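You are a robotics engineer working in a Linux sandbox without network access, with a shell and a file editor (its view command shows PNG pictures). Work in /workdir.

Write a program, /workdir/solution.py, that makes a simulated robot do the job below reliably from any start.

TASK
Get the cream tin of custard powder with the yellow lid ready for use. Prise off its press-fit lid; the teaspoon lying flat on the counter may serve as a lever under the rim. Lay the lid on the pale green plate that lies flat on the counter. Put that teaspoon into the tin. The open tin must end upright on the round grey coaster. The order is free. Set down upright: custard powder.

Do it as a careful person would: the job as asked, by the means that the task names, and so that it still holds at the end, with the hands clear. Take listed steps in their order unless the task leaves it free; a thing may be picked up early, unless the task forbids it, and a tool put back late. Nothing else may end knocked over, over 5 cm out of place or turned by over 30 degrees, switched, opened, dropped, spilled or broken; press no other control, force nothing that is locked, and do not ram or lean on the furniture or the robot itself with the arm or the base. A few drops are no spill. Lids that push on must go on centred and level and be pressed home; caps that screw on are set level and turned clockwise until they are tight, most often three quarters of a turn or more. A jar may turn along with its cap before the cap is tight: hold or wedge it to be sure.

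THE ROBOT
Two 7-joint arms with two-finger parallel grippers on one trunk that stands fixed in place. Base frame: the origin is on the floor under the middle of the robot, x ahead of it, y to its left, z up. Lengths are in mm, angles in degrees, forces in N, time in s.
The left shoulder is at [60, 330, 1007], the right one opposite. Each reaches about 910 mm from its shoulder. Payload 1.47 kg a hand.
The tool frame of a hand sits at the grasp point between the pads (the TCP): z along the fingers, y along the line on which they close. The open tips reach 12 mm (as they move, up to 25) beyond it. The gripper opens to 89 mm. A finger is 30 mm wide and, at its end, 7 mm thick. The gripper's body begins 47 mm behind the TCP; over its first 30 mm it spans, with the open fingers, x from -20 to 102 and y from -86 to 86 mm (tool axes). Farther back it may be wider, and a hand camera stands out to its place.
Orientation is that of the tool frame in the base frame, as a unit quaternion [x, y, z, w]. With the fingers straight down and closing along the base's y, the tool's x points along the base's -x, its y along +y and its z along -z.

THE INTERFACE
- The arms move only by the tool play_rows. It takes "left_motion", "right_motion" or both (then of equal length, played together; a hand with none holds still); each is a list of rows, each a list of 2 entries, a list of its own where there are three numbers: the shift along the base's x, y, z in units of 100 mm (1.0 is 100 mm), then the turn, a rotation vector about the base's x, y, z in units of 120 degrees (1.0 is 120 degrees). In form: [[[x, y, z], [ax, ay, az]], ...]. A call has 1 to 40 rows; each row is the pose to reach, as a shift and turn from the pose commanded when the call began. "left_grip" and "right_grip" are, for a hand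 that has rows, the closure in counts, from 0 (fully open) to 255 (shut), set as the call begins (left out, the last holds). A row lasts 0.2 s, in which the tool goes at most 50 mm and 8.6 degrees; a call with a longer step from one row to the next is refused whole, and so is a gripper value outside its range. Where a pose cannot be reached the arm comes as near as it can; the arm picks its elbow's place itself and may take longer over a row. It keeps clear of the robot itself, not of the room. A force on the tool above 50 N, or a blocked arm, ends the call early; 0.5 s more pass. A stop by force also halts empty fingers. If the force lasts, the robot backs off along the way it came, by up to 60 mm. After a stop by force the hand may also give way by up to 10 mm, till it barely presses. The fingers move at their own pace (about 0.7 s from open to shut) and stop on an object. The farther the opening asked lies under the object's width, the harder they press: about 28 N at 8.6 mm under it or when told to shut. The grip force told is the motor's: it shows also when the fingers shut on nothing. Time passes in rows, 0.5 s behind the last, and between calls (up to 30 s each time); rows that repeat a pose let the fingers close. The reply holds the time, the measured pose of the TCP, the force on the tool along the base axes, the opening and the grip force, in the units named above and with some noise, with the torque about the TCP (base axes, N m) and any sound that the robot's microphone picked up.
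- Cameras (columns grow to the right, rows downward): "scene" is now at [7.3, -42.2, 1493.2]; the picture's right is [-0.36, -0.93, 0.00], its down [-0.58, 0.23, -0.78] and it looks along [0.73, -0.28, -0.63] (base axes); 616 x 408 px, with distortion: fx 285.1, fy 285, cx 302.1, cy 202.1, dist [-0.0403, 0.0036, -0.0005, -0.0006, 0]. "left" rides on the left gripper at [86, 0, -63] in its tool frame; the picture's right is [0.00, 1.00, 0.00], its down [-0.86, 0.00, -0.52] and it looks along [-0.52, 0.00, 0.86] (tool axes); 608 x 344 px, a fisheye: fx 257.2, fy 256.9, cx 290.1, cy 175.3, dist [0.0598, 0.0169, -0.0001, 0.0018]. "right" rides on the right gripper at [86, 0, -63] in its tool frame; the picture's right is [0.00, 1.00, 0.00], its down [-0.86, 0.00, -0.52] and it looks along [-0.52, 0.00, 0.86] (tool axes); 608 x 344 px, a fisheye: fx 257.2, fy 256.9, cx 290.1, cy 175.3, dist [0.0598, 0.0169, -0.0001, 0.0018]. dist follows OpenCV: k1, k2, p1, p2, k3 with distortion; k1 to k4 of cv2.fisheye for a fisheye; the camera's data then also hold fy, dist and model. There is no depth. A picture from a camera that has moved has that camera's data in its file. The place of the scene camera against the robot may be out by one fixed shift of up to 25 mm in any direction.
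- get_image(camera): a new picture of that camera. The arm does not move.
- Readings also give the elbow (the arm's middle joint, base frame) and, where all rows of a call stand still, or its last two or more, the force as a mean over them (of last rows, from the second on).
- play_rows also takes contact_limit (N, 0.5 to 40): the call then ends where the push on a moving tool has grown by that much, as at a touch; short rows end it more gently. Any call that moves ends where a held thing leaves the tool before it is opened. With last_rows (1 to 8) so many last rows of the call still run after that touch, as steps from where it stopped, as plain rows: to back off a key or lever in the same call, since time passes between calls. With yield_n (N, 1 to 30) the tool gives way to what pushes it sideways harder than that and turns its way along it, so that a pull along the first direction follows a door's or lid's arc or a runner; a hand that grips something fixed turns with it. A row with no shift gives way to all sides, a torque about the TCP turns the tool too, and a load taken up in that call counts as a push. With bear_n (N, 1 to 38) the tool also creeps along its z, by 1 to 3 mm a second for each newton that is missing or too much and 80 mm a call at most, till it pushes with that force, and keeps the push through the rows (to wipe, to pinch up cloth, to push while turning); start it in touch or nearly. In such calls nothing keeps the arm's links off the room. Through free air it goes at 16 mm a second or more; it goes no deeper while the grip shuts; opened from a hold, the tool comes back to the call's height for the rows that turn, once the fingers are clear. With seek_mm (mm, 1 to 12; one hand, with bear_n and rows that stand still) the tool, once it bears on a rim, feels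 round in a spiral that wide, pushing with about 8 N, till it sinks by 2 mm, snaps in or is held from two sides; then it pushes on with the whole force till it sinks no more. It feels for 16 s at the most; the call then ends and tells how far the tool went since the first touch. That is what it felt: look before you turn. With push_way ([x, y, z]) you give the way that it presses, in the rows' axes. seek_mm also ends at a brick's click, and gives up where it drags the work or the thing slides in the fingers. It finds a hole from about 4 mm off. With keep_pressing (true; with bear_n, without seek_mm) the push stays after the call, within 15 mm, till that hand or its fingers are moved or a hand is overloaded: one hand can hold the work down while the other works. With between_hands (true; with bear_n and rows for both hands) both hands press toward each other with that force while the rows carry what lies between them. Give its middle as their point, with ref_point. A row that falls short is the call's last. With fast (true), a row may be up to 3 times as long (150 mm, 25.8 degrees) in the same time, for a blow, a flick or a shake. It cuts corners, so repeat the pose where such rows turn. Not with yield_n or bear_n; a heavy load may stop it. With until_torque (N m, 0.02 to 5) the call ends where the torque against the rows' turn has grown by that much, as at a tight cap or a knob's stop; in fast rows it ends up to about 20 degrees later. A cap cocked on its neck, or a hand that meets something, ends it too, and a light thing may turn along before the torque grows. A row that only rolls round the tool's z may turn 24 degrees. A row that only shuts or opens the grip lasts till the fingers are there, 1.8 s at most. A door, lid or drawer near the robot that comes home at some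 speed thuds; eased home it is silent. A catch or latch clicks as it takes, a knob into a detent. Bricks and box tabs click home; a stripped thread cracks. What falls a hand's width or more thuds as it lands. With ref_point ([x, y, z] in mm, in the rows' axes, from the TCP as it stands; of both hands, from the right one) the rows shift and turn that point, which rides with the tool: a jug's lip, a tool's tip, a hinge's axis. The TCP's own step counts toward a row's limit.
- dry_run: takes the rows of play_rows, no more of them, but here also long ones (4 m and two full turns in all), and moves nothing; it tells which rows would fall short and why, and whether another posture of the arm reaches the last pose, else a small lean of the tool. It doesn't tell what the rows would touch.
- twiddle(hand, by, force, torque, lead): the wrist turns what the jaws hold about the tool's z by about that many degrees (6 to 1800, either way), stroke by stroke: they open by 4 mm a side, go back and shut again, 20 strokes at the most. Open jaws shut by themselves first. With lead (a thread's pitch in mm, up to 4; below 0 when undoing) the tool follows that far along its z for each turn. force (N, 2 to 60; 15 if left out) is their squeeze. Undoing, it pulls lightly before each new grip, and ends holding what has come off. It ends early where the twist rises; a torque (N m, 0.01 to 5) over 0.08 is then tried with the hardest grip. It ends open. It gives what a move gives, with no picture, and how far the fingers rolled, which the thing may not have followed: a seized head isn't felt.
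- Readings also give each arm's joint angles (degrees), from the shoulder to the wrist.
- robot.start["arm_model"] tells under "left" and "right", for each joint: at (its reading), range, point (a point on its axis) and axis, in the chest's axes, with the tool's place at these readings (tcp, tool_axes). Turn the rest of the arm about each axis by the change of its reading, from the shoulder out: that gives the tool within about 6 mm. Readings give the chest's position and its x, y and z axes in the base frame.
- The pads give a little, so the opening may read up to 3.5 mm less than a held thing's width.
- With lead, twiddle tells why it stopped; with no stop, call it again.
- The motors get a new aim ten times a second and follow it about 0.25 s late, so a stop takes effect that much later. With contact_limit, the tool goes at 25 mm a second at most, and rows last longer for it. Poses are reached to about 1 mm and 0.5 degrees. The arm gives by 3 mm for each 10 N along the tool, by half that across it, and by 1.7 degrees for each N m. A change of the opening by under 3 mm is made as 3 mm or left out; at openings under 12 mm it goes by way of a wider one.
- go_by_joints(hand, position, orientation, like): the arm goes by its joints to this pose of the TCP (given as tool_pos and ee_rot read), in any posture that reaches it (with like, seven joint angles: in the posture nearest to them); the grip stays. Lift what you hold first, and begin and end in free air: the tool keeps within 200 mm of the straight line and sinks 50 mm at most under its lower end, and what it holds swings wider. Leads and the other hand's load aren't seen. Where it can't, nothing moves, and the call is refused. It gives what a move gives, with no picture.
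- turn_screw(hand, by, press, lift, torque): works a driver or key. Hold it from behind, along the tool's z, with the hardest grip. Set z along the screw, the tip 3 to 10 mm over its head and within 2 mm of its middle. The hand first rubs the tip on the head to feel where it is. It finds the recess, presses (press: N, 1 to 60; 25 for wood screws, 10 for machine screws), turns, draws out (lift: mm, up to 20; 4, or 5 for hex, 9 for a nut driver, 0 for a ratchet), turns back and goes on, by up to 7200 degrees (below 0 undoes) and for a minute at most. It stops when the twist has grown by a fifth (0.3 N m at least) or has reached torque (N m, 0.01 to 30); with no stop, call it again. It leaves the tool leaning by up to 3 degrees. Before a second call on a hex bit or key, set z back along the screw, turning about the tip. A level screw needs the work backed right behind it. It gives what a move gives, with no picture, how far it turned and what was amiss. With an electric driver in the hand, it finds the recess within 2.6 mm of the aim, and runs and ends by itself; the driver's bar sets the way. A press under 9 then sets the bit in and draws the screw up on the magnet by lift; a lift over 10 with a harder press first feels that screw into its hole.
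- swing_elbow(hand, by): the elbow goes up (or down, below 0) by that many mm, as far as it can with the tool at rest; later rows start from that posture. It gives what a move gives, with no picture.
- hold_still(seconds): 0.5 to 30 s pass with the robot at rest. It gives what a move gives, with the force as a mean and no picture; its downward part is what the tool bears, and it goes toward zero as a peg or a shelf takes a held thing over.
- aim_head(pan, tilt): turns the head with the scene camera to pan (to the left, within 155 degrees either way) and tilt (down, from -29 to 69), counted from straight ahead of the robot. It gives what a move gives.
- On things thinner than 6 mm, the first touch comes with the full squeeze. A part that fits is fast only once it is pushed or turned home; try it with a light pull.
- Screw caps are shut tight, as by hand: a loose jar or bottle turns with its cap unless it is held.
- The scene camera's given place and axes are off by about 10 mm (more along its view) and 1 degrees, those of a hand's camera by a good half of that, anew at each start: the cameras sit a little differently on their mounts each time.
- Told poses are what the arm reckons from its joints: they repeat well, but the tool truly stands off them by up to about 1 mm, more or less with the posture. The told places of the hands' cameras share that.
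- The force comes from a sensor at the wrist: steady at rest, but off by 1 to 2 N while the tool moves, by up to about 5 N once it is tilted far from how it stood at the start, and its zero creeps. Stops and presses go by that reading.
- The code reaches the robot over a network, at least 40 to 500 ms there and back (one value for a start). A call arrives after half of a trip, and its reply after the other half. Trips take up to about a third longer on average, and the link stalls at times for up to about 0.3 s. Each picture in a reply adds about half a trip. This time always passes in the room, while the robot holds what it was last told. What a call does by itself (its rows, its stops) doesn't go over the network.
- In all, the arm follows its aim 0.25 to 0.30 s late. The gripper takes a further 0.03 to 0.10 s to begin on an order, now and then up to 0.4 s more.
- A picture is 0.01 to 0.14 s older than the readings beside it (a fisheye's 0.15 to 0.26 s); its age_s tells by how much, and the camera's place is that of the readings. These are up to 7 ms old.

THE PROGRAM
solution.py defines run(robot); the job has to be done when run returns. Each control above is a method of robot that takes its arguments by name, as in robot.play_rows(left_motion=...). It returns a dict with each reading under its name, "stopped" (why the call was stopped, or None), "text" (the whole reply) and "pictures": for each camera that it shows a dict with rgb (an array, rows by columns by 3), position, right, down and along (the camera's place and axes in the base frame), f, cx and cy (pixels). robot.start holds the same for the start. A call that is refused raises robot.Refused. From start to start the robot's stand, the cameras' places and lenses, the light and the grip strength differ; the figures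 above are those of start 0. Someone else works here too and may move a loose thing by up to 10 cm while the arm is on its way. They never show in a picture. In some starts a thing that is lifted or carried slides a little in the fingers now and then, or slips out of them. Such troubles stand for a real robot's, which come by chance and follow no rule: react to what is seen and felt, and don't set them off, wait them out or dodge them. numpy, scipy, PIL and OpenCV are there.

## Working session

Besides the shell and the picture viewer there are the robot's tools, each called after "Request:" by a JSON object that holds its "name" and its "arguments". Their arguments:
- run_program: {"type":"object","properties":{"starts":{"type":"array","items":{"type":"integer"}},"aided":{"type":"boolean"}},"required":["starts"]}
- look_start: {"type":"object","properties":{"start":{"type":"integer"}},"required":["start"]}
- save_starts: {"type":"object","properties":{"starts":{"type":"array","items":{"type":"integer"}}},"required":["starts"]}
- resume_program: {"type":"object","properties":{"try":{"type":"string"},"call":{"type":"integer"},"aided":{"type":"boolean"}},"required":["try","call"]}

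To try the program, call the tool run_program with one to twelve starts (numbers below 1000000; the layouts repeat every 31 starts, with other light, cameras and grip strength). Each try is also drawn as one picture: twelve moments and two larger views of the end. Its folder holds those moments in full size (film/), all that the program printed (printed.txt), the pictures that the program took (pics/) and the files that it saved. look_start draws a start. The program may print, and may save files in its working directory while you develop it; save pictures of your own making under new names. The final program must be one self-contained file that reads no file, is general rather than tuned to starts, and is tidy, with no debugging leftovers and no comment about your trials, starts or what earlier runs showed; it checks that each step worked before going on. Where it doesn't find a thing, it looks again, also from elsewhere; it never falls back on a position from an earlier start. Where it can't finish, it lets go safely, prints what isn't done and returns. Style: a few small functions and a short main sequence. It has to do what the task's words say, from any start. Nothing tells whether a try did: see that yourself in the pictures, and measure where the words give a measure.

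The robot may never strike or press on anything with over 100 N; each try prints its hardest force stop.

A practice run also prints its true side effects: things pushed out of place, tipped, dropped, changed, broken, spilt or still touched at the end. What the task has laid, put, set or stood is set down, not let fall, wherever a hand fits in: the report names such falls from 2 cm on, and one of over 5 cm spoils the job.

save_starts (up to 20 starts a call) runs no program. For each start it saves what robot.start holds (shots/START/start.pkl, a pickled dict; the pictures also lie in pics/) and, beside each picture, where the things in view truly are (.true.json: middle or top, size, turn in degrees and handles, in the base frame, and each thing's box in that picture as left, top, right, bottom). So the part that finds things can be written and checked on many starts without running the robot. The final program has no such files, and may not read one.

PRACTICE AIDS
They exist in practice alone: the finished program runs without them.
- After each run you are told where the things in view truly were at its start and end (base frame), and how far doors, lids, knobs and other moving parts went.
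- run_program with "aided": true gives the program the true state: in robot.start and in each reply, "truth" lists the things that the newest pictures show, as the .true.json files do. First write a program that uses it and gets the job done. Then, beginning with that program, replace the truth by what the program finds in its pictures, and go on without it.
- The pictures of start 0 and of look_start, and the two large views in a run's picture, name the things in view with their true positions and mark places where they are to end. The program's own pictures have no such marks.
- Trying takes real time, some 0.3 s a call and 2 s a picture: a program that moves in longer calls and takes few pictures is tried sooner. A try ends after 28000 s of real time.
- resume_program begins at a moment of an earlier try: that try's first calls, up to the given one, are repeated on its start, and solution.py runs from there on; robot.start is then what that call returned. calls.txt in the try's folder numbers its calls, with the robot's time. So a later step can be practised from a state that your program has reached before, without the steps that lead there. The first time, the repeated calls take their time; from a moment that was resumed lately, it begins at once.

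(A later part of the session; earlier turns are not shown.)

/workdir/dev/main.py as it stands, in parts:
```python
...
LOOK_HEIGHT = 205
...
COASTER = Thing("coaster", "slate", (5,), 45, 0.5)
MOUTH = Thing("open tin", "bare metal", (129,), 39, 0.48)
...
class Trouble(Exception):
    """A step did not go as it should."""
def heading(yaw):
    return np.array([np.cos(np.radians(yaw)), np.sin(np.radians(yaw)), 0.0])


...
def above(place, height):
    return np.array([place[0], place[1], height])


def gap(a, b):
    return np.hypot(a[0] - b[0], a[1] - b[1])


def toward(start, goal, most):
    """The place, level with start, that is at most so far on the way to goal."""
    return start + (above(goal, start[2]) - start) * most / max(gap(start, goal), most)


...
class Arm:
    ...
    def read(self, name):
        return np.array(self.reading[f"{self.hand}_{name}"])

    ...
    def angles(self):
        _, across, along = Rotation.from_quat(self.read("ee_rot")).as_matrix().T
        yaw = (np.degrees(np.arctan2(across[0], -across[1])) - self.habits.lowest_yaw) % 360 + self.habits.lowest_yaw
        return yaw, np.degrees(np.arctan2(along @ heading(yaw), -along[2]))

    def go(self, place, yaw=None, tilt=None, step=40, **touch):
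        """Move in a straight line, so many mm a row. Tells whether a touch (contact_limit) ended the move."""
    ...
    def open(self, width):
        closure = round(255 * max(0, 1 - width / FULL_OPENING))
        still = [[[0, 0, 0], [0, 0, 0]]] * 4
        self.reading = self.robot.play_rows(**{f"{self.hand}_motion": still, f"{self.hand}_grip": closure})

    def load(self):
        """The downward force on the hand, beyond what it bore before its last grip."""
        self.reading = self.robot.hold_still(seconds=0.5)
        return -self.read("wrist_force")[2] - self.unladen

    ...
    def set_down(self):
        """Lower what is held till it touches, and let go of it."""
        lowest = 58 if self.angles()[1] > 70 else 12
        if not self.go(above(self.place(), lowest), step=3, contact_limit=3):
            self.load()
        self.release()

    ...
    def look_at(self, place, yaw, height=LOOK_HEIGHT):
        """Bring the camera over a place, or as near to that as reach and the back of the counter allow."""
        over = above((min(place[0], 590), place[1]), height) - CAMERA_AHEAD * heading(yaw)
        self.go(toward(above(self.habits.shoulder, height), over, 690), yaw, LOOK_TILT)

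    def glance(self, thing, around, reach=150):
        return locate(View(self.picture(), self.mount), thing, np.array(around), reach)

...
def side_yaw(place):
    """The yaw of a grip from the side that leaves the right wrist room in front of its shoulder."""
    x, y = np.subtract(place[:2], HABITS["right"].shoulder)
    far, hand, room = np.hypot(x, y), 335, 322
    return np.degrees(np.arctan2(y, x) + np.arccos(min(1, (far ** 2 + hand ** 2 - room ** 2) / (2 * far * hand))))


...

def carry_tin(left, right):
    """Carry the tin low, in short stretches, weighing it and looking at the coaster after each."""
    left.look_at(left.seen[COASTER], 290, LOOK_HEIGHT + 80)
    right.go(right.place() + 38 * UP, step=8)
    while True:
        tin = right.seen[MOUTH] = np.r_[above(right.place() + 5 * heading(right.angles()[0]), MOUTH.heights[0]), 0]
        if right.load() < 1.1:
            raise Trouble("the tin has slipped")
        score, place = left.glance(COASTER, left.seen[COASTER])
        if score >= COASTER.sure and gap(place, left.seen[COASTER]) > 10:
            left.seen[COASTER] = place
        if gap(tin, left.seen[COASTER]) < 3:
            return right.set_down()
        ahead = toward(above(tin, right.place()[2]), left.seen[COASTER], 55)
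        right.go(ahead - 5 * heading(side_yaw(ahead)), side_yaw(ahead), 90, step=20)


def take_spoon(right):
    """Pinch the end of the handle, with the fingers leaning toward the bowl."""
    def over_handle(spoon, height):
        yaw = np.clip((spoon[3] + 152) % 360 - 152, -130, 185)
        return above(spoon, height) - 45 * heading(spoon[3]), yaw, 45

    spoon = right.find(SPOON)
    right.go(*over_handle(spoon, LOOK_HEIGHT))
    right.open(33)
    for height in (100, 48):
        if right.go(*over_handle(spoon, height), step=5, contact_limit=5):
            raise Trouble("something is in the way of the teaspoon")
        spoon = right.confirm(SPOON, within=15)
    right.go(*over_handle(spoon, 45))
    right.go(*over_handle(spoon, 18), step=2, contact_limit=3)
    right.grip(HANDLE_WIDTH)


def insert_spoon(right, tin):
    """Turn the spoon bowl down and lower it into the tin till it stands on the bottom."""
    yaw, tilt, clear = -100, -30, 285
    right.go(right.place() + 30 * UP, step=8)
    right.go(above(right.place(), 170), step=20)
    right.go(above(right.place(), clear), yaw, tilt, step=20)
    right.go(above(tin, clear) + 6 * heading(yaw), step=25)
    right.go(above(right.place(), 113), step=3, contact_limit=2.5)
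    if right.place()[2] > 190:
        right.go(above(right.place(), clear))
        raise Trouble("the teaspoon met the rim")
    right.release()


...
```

View /workdir/runs/013_start0/film.png

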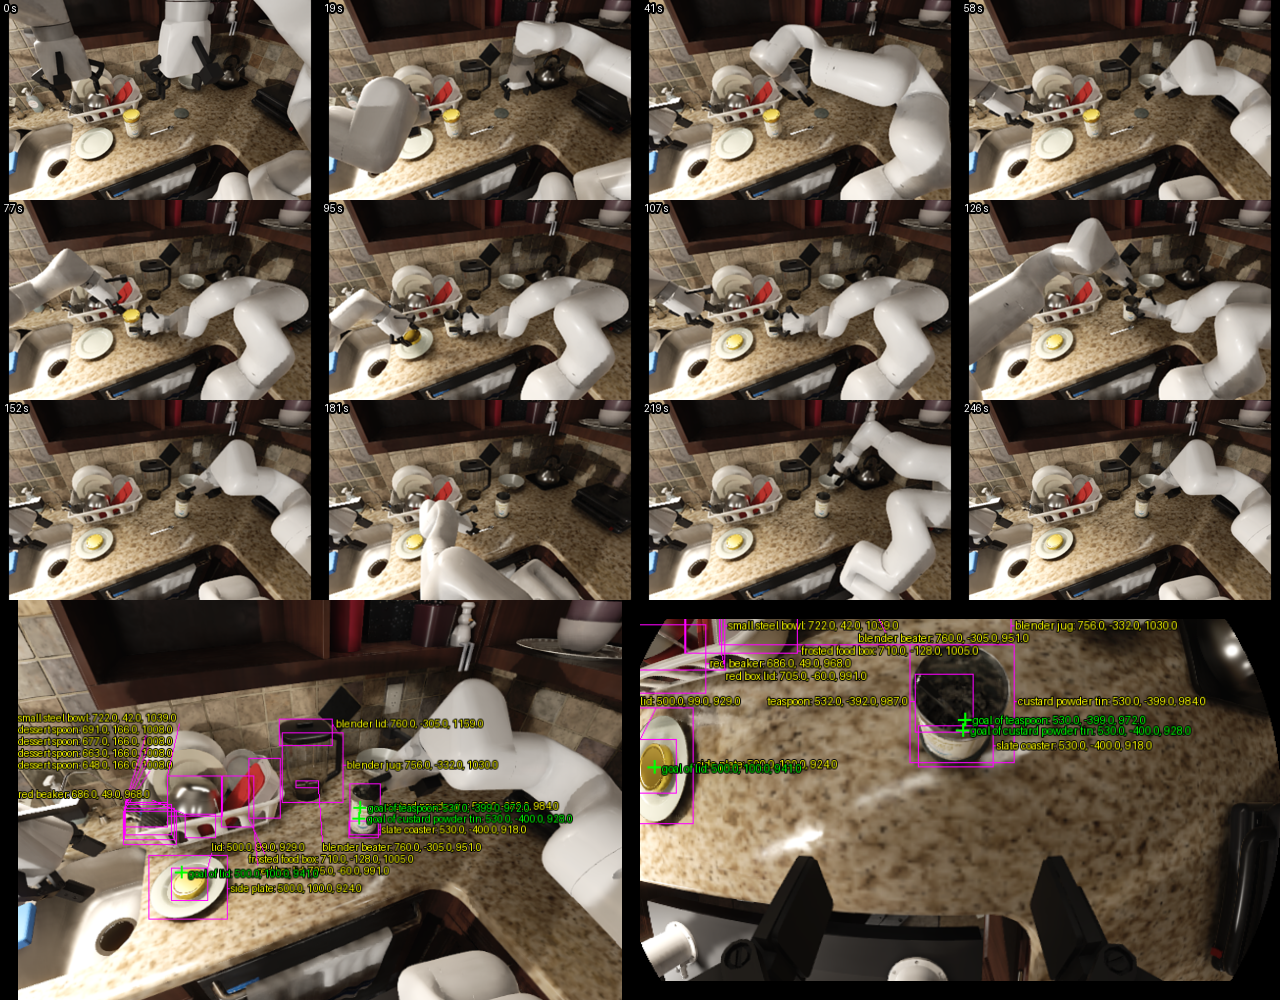

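```bash
cd /workdir && cat runs/013_start14/log.txt | cut -c1-170
```

```text
calibrate l 13.6 [386.7, 30.3, 225.4] [360.0, 35.0] F [-0.6, 0.4, -0.5] op 88.9 q [-4, -37, 43, 124, 4, 56, 38]   1.0 -3.9 -11.2 0.3 -0.2 0.4 915.4
calibrate r 33.4 [439.3, -247.5, 225.4] [-90.0, 35.0] F [-0.3, -0.3, -0.1] op 88.9 q [2, -7, 28, 100, -28, 103, 116]   -0.2 4.5 -12.0 -0.1 -0.6 -0.1 921.7
swing r 41.0 [399.9, -380.1, 235.3] [-0.0, 31.0] F [0.1, 0.0, -0.1] op 88.9 q [-11, -49, 0, 138, 7, 61, -13]  
SEE 9 r coaster 0.81 [527.9, -348.6, 5.0, 0.0] err [-2.1, 1.4] -90.0 [915.0, 921.0]
SEE 10 r coaster 0.82 [531.0, -350.2, 5.0, 0.0] err [1.0, -0.2] -90.0 [915.0, 921.0]
swing r 47.9 [399.7, -379.9, 234.9] [-0.0, 31.0] F [0.3, -0.2, -0.3] op 88.9 q [-12, -49, 0, 137, 6, 62, -13]  
SEE 11 l plate 0.57 [500.2, 149.3, 16.0, 0.0] err [0.2, -0.7] -90.0 [915.0, 933.0]
SEE 12 l plate 0.75 [499.8, 149.1, 16.0, 0.0] err [-0.2, -0.9] -90.0 [915.0, 933.0]
SEE 13 l lid 0.82 [499.2, -50.3, 128.0, 0.0] err [-0.8, -0.3] -90.0 [1026.0, 1044.0]
SEE 14 l lid 0.92 [499.5, -50.7, 128.0, 0.0] err [-0.5, -0.7] -90.0 [1026.0, 1044.0]
swing r 58.5 [453.3, -172.0, 215.2] [69.0, 90.0] F [0.4, -0.4, -0.9] op 88.9 q [-8, -26, -2, 148, 95, 81, -123]  
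SEE 15 l lid 0.92 [499.4, -50.7, 128.0, 0.0] err [-0.6, -0.7] -90.0 [1026.0, 1044.0]
SEE 16 l lid 0.91 [499.5, -50.5, 128.0, 0.0] err [-0.5, -0.5] -90.0 [1026.0, 1044.0]
load r 66.7 [497.4, -55.4, 70.6] [69.0, 90.0] F [0.3, -0.6, -0.8] op 88.9 q [3, 3, 8, 144, 117, 73, -150]  
grip r 68.6 [497.6, -55.5, 70.7] [69.0, 90.0] F [0.3, -1.2, -0.8] op 77.2 q [3, 3, 8, 144, 117, 73, -150]   [-11.0, 0.0, 6.0] 0
SEE 17 l lid 0.91 [499.2, -50.6, 128.0, 0.0] err [-0.8, -0.6] -90.0 [1026.0, 1044.0]
go l 73.9 [499.8, -51.2, 130.1] [249.0, 31.0] F [0.7, 0.0, 0.0] op 88.9 q [44, 15, -17, 90, 37, 74, -93]  
load l 75.0 [499.8, -51.1, 130.2] [249.0, 31.0] F [0.6, 0.1, 0.1] op 88.9 q [44, 15, -17, 90, 37, 74, -93]  
grip l 76.6 [499.5, -51.0, 130.6] [249.0, 31.0] F [0.9, -0.1, 0.1] op 85.6 q [44, 15, -17, 90, 37, 74, -93]   [-8.0, -0.0, 11.0] 0
go l 80.6 [499.3, -50.5, 169.9] [249.0, 31.0] F [0.7, 0.0, -0.1] op 85.6 q [43, 15, -17, 85, 36, 79, -90]  pop [-8.0, -0.0, 11.0] 0
load l 81.7 [499.3, -50.5, 169.8] [249.0, 31.0] F [0.7, 0.1, -0.1] op 85.6 q [43, 15, -17, 85, 36, 79, -90]   [-8.0, -0.0, 12.0] 0
go l 83.5 [499.5, 49.8, 169.6] [249.0, 31.0] F [0.7, 0.0, -0.1] op 85.6 q [37, 6, -19, 94, 34, 82, -98]   [-8.0, -0.0, 11.0] 0
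go l 85.5 [499.8, 149.0, 62.5] [249.0, 31.0] F [0.7, 0.0, 0.0] op 85.6 q [31, 5, -23, 112, 33, 74, -115]   [-8.0, 0.0, 11.0] 0
SEE 18 l plate 0.53 [499.8, 149.1, 16.0, 0.0] err [-0.2, -0.9] -90.0 [915.0, 933.0]
go l 89.3 [500.1, 148.8, 24.5] [249.0, 31.0] F [0.7, 0.3, 0.6] op 85.6 q [30, 7, -22, 116, 35, 69, -119] : the force on the tool changed by   [-8.0, -0.0, 11.0] 0
release l 92.5 [514.4, 187.9, 93.5] [249.0, 31.0] F [0.6, 0.0, 0.1] op 88.9 q [27, 6, -24, 106, 32, 81, -117]  
SEE 19 l plate 0.72 [500.0, 149.4, 16.0, 0.0] err [-0.0, -0.6] -90.0 [915.0, 933.0]
SEE 20 l lid 0.83 [498.9, 147.9, 21.0, 0.0] err [-2.1, -2.1] -90.0 [920.0, 938.0]
go r 101.9 [497.4, -54.8, 108.4] [69.0, 90.0] F [0.5, -0.5, -3.4] op 77.2 q [3, -3, 8, 144, 116, 70, -145]   [-11.0, 0.0, 6.0] 0
load r 102.9 [497.4, -55.0, 108.2] [69.0, 90.0] F [0.4, -0.5, -3.3] op 77.2 q [3, -3, 8, 144, 116, 71, -145]   [-11.0, 0.0, 7.0] 0
SEE 21 l coaster 0.77 [528.8, -349.5, 5.0, 0.0] err [-1.2, 0.5] -90.0 [915.0, 921.0]
go r 104.6 [503.2, -109.9, 108.1] [66.0, 90.0] F [0.3, -0.6, -3.2] op 77.2 q [-1, -5, 4, 146, 111, 74, -143]   [-11.0, 0.0, 7.0] 0
load r 105.7 [503.2, -109.8, 108.1] [66.0, 90.0] F [0.4, -0.6, -3.1] op 77.2 q [-1, -5, 4, 146, 111, 74, -143]   [-11.0, 0.0, 6.0] 0
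SEE 22 l coaster 0.66 [529.2, -349.5, 5.0, 0.0] err [-0.8, 0.5] -90.0 [915.0, 921.0]
go r 107.3 [508.6, -164.5, 108.3] [62.0, 90.0] F [0.5, -0.4, -3.3] op 77.2 q [-5, -7, -1, 147, 107, 76, -142]   [-11.0, -0.0, 6.0] 0
load r 108.4 [508.6, -164.2, 108.4] [62.0, 90.0] F [0.5, -0.5, -3.1] op 77.2 q [-5, -7, -1, 147, 107, 76, -142]   [-11.0, -0.0, 6.0] 0
SEE 23 l coaster 0.59 [529.2, -349.4, 5.0, 0.0] err [-0.8, 0.6] -90.0 [915.0, 921.0]
go r 110.1 [513.9, -219.1, 108.2] [57.0, 90.0] F [0.4, -0.5, -3.3] op 77.2 q [-9, -7, -5, 148, 104, 78, -143]   [-11.0, -0.0, 6.0] 0
load r 111.1 [513.9, -218.8, 108.2] [57.0, 90.0] F [0.4, -0.5, -3.2] op 77.2 q [-9, -7, -5, 148, 104, 78, -143]   [-11.0, 0.0, 6.0] 0
SEE 24 l coaster 0.32 [526.1, -349.3, 5.0, 0.0] err [-3.9, 0.7] -90.0 [915.0, 921.0]
go r 112.8 [519.5, -273.7, 108.3] [51.0, 90.0] F [0.5, -0.5, -3.2] op 77.2 q [-13, -8, -9, 148, 103, 78, -143]   [-11.0, -0.0, 6.0] 0
load r 113.9 [519.5, -273.5, 108.5] [51.0, 90.0] F [0.4, -0.6, -3.3] op 77.2 q [-13, -8, -9, 148, 103, 78, -143]   [-11.0, -0.0, 6.0] 0
SEE 25 l coaster 0.30 [531.0, -366.9, 5.0, 0.0] err [1.0, -16.9] -90.0 [915.0, 921.0]
go r 115.5 [524.4, -328.1, 107.9] [44.0, 90.0] F [0.4, -0.3, -3.5] op 77.2 q [-16, -8, -12, 149, 104, 77, -143]   [-10.0, 0.0, 6.0] 0
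load r 116.6 [524.4, -327.9, 107.9] [44.0, 90.0] F [0.4, -0.4, -3.3] op 77.2 q [-16, -8, -12, 149, 104, 77, -143]   [-10.0, 0.0, 6.0] 0
SEE 26 l coaster 0.30 [530.5, -348.7, 5.0, 0.0] err [0.5, 1.3] -90.0 [915.0, 921.0]
go r 118.1 [528.1, -354.2, 108.1] [41.0, 90.0] F [0.5, -0.4, -3.3] op 77.2 q [-17, -7, -13, 148, 104, 77, -143]   [-11.0, -1.0, 6.0] 0
load r 119.1 [528.0, -354.0, 108.1] [41.0, 90.0] F [0.6, -0.5, -3.4] op 77.2 q [-17, -7, -13, 148, 104, 77, -143]   [-11.0, -0.0, 6.0] 0
SEE 27 l coaster 0.31 [531.5, -351.8, 5.0, 0.0] err [1.5, -1.8] -90.0 [915.0, 921.0]
go r 122.6 [528.2, -353.6, 76.5] [41.0, 90.0] F [0.4, -0.5, -1.9] op 77.2 q [-17, -2, -14, 148, 105, 80, -148] ): the force on the tool changed by  [-11.0, 0.0, 6.0] 0
release r 125.8 [467.4, -406.1, 76.5] [41.0, 90.0] F [0.6, -0.5, -0.9] op 88.9 q [-25, -5, -22, 151, 91, 87, -147]  
swing r 137.2 [399.8, -379.6, 235.0] [-0.0, 31.0] F [0.0, -0.1, -0.1] op 88.9 q [-9, -49, -2, 137, 5, 61, -12]  
SEE 28 r open_tin 0.77 [533.6, -350.8, 129.0, 0.0] err [0.6, -0.8] -118.0 [921.0, 1047.0]
SEE 29 r coaster 0.47 [529.8, -350.5, 5.0, 0.0] err [-0.2, -0.5] -90.0 [915.0, 921.0]
swing r 143.8 [399.9, -380.0, 234.5] [-0.0, 31.0] F [0.1, -0.1, -0.3] op 88.9 q [-8, -49, -2, 138, 4, 61, -11]  
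SEE 30 r open_tin 0.77 [533.3, -350.8, 129.0, 0.0] err [0.3, -0.8] -118.0 [921.0, 1047.0]
SEE 31 r teaspoon 0.83 [452.2, -196.8, 4.0, 269.8] err [2.2, -6.8] -90.0 [915.0, 921.0]
SEE 32 r teaspoon 0.88 [451.0, -192.1, 4.0, 269.1] err [1.0, -2.1] -90.0 [915.0, 921.0]
go r 161.0 [451.5, -147.4, 100.1] [-91.0, 45.0] F [-0.1, -0.1, 0.2] op 32.8 q [-74, -55, 88, 99, 10, 93, 98]  
SEE 33 r teaspoon 0.86 [451.2, -189.0, 4.0, 269.6] err [1.2, 1.0] -90.0 [915.0, 921.0]
go r 164.8 [451.8, -144.2, 47.2] [-90.0, 45.0] F [0.0, -0.3, 0.1] op 32.8 q [-74, -58, 92, 104, 14, 88, 101]  
SEE 34 r teaspoon 0.79 [451.4, -185.5, 4.0, 269.1] err [1.4, 4.5] -90.0 [915.0, 921.0]
go r 169.6 [452.0, -140.2, 24.6] [-91.0, 45.0] F [-0.3, -0.3, 0.6] op 32.8 q [-75, -59, 94, 104, 16, 86, 102] ): the force on the tool changed by 
load r 170.8 [452.0, -140.2, 24.6] [-91.0, 45.0] F [-0.1, -0.3, 0.4] op 32.8 q [-75, -59, 94, 104, 16, 86, 102]  
grip r 172.6 [451.9, -140.0, 24.7] [-91.0, 45.0] F [-0.3, -0.2, 0.9] op 9.9 q [-75, -59, 94, 104, 16, 87, 102]   [17.0, 0.0, 53.0] 0
go r 174.2 [451.8, -140.6, 54.6] [-91.0, 45.0] F [-0.1, -0.2, -0.3] op 9.9 q [-75, -58, 92, 102, 14, 90, 100]   [18.0, -0.0, 53.0] 0
go r 176.2 [451.9, -140.1, 170.3] [-91.0, 45.0] F [-0.2, -0.2, -0.6] op 9.9 q [-77, -53, 85, 88, 8, 102, 95]   [18.0, 0.0, 53.0] 0
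go r 179.3 [452.4, -140.0, 285.6] [-100.0, -30.0] F [0.4, -0.4, -0.6] op 9.9 q [-57, -29, 46, 100, 51, 99, 95]   [17.0, 1.0, 54.0] 75
go r 182.1 [531.9, -357.5, 283.8] [-100.0, -30.0] F [0.4, -0.5, -0.5] op 9.9 q [-63, 5, 47, 79, 27, 100, 88]   [18.0, -0.0, 54.0] 75
go r 194.1 [531.5, -357.9, 126.0] [-100.0, -30.0] F [0.5, -0.6, 0.0] op 9.9 q [-62, -1, 44, 109, 31, 78, 74] ): the force on the tool changed by  [18.0, 0.0, 53.0] 74
release r 197.5 [524.1, -397.2, 195.6] [-100.0, -30.0] F [0.3, -0.3, -0.2] op 22.9 q [-63, 1, 40, 96, 29, 90, 76]  
swing r 203.3 [399.8, -379.9, 234.5] [0.0, 31.0] F [0.3, -0.2, -0.5] op 88.9 q [-9, -49, -2, 138, 4, 61, -12]  
SEE 35 r open_tin 0.75 [533.7, -350.6, 129.0, 0.0] err [0.7, -0.6] -118.0 [921.0, 1047.0]
SEE 36 r teaspoon 0.24 [422.1, -459.4, 4.0, 332.1] err [-111.9, -115.4] -101.0 [923.0, 1050.0]
swing r 209.4 [399.6, -380.3, 235.4] [-0.0, 31.0] F [0.2, -0.2, -0.2] op 88.9 q [-9, -49, -2, 137, 4, 62, -11]  
SEE 37 r open_tin 0.72 [533.7, -350.9, 129.0, 0.0] err [0.7, -0.9] -118.0 [921.0, 1047.0]
SEE 38 r coaster 0.50 [527.4, -350.5, 5.0, 0.0] err [-2.6, -0.5] -90.0 [915.0, 921.0]
swing r 217.7 [399.8, -380.2, 234.6] [0.0, 31.0] F [0.2, -0.1, -0.4] op 88.9 q [-9, -49, -2, 137, 5, 61, -12]  
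SEE 39 l plate 0.64 [499.5, 149.1, 16.0, 0.0] err [-0.5, -0.9] -90.0 [915.0, 933.0]
SEE 40 l lid 0.83 [499.3, 148.1, 21.0, 0.0] err [-1.7, -1.9] -90.0 [920.0, 938.0]
PRINT Done.
```

```bash
cd /workdir && python3 - <<'E'
s=open('dev/main.py').read()
old=s[s.index('def carry_tin'):s.index('def take_spoon')]
new='''def carry_tin(left, right):
    """Carry the tin low, in short stretches; after each, look at the coaster and feel that the tin hangs clear."""
    left.look_at(left.seen[COASTER], 290, LOOK_HEIGHT + 80)
    height = right.place()[2] + 38
    right.go(above(right.place(), height), step=8)
    while True:
        tin = right.seen[MOUTH] = np.r_[above(right.place() + 5 * heading(right.angles()[0]), MOUTH.heights[0]), 0]
        score, place = left.glance(COASTER, left.seen[COASTER])
        if score >= COASTER.sure and gap(place, left.seen[COASTER]) > 10:
            left.seen[COASTER] = place
        coaster = left.seen[COASTER]
        if gap(tin, coaster) < 3:
            return right.set_down()
        if gap(tin, coaster) > 90 and right.go(above(right.place(), height - 18), step=4, contact_limit=3):
            raise Trouble("the tin has slid down in the fingers")
        right.go(above(right.place(), height), step=8)
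        ahead = toward(above(tin, height), coaster, 55)
        right.go(ahead - 5 * heading(side_yaw(ahead)), side_yaw(ahead), 90, step=20)


'''
s=s.replace(old,new)
s=s.replace('''        if not self.go(above(self.place(), lowest), step=3, contact_limit=3):
            self.load()
''','''        self.go(above(self.place(), lowest), step=3, contact_limit=3)
''')
s=s.replace('''    yaw, tilt, clear = -100, -30, 285
''','''    yaw, tilt, clear = -100, -30, 285
    way_back = above(right.place(), clear), *right.angles()
''')
s=s.replace('''        right.go(above(right.place(), clear))
        raise Trouble("the teaspoon met the rim")''','''        right.go(above(right.place(), clear))
        right.go(*way_back, step=20)
        raise Trouble("the teaspoon met the rim")''')
open('dev/main.py','w').write(s)
E
cat dev/main.py dev/tail.py > solution.py; python3 -c "import solution"
```

```text
(no output)
```

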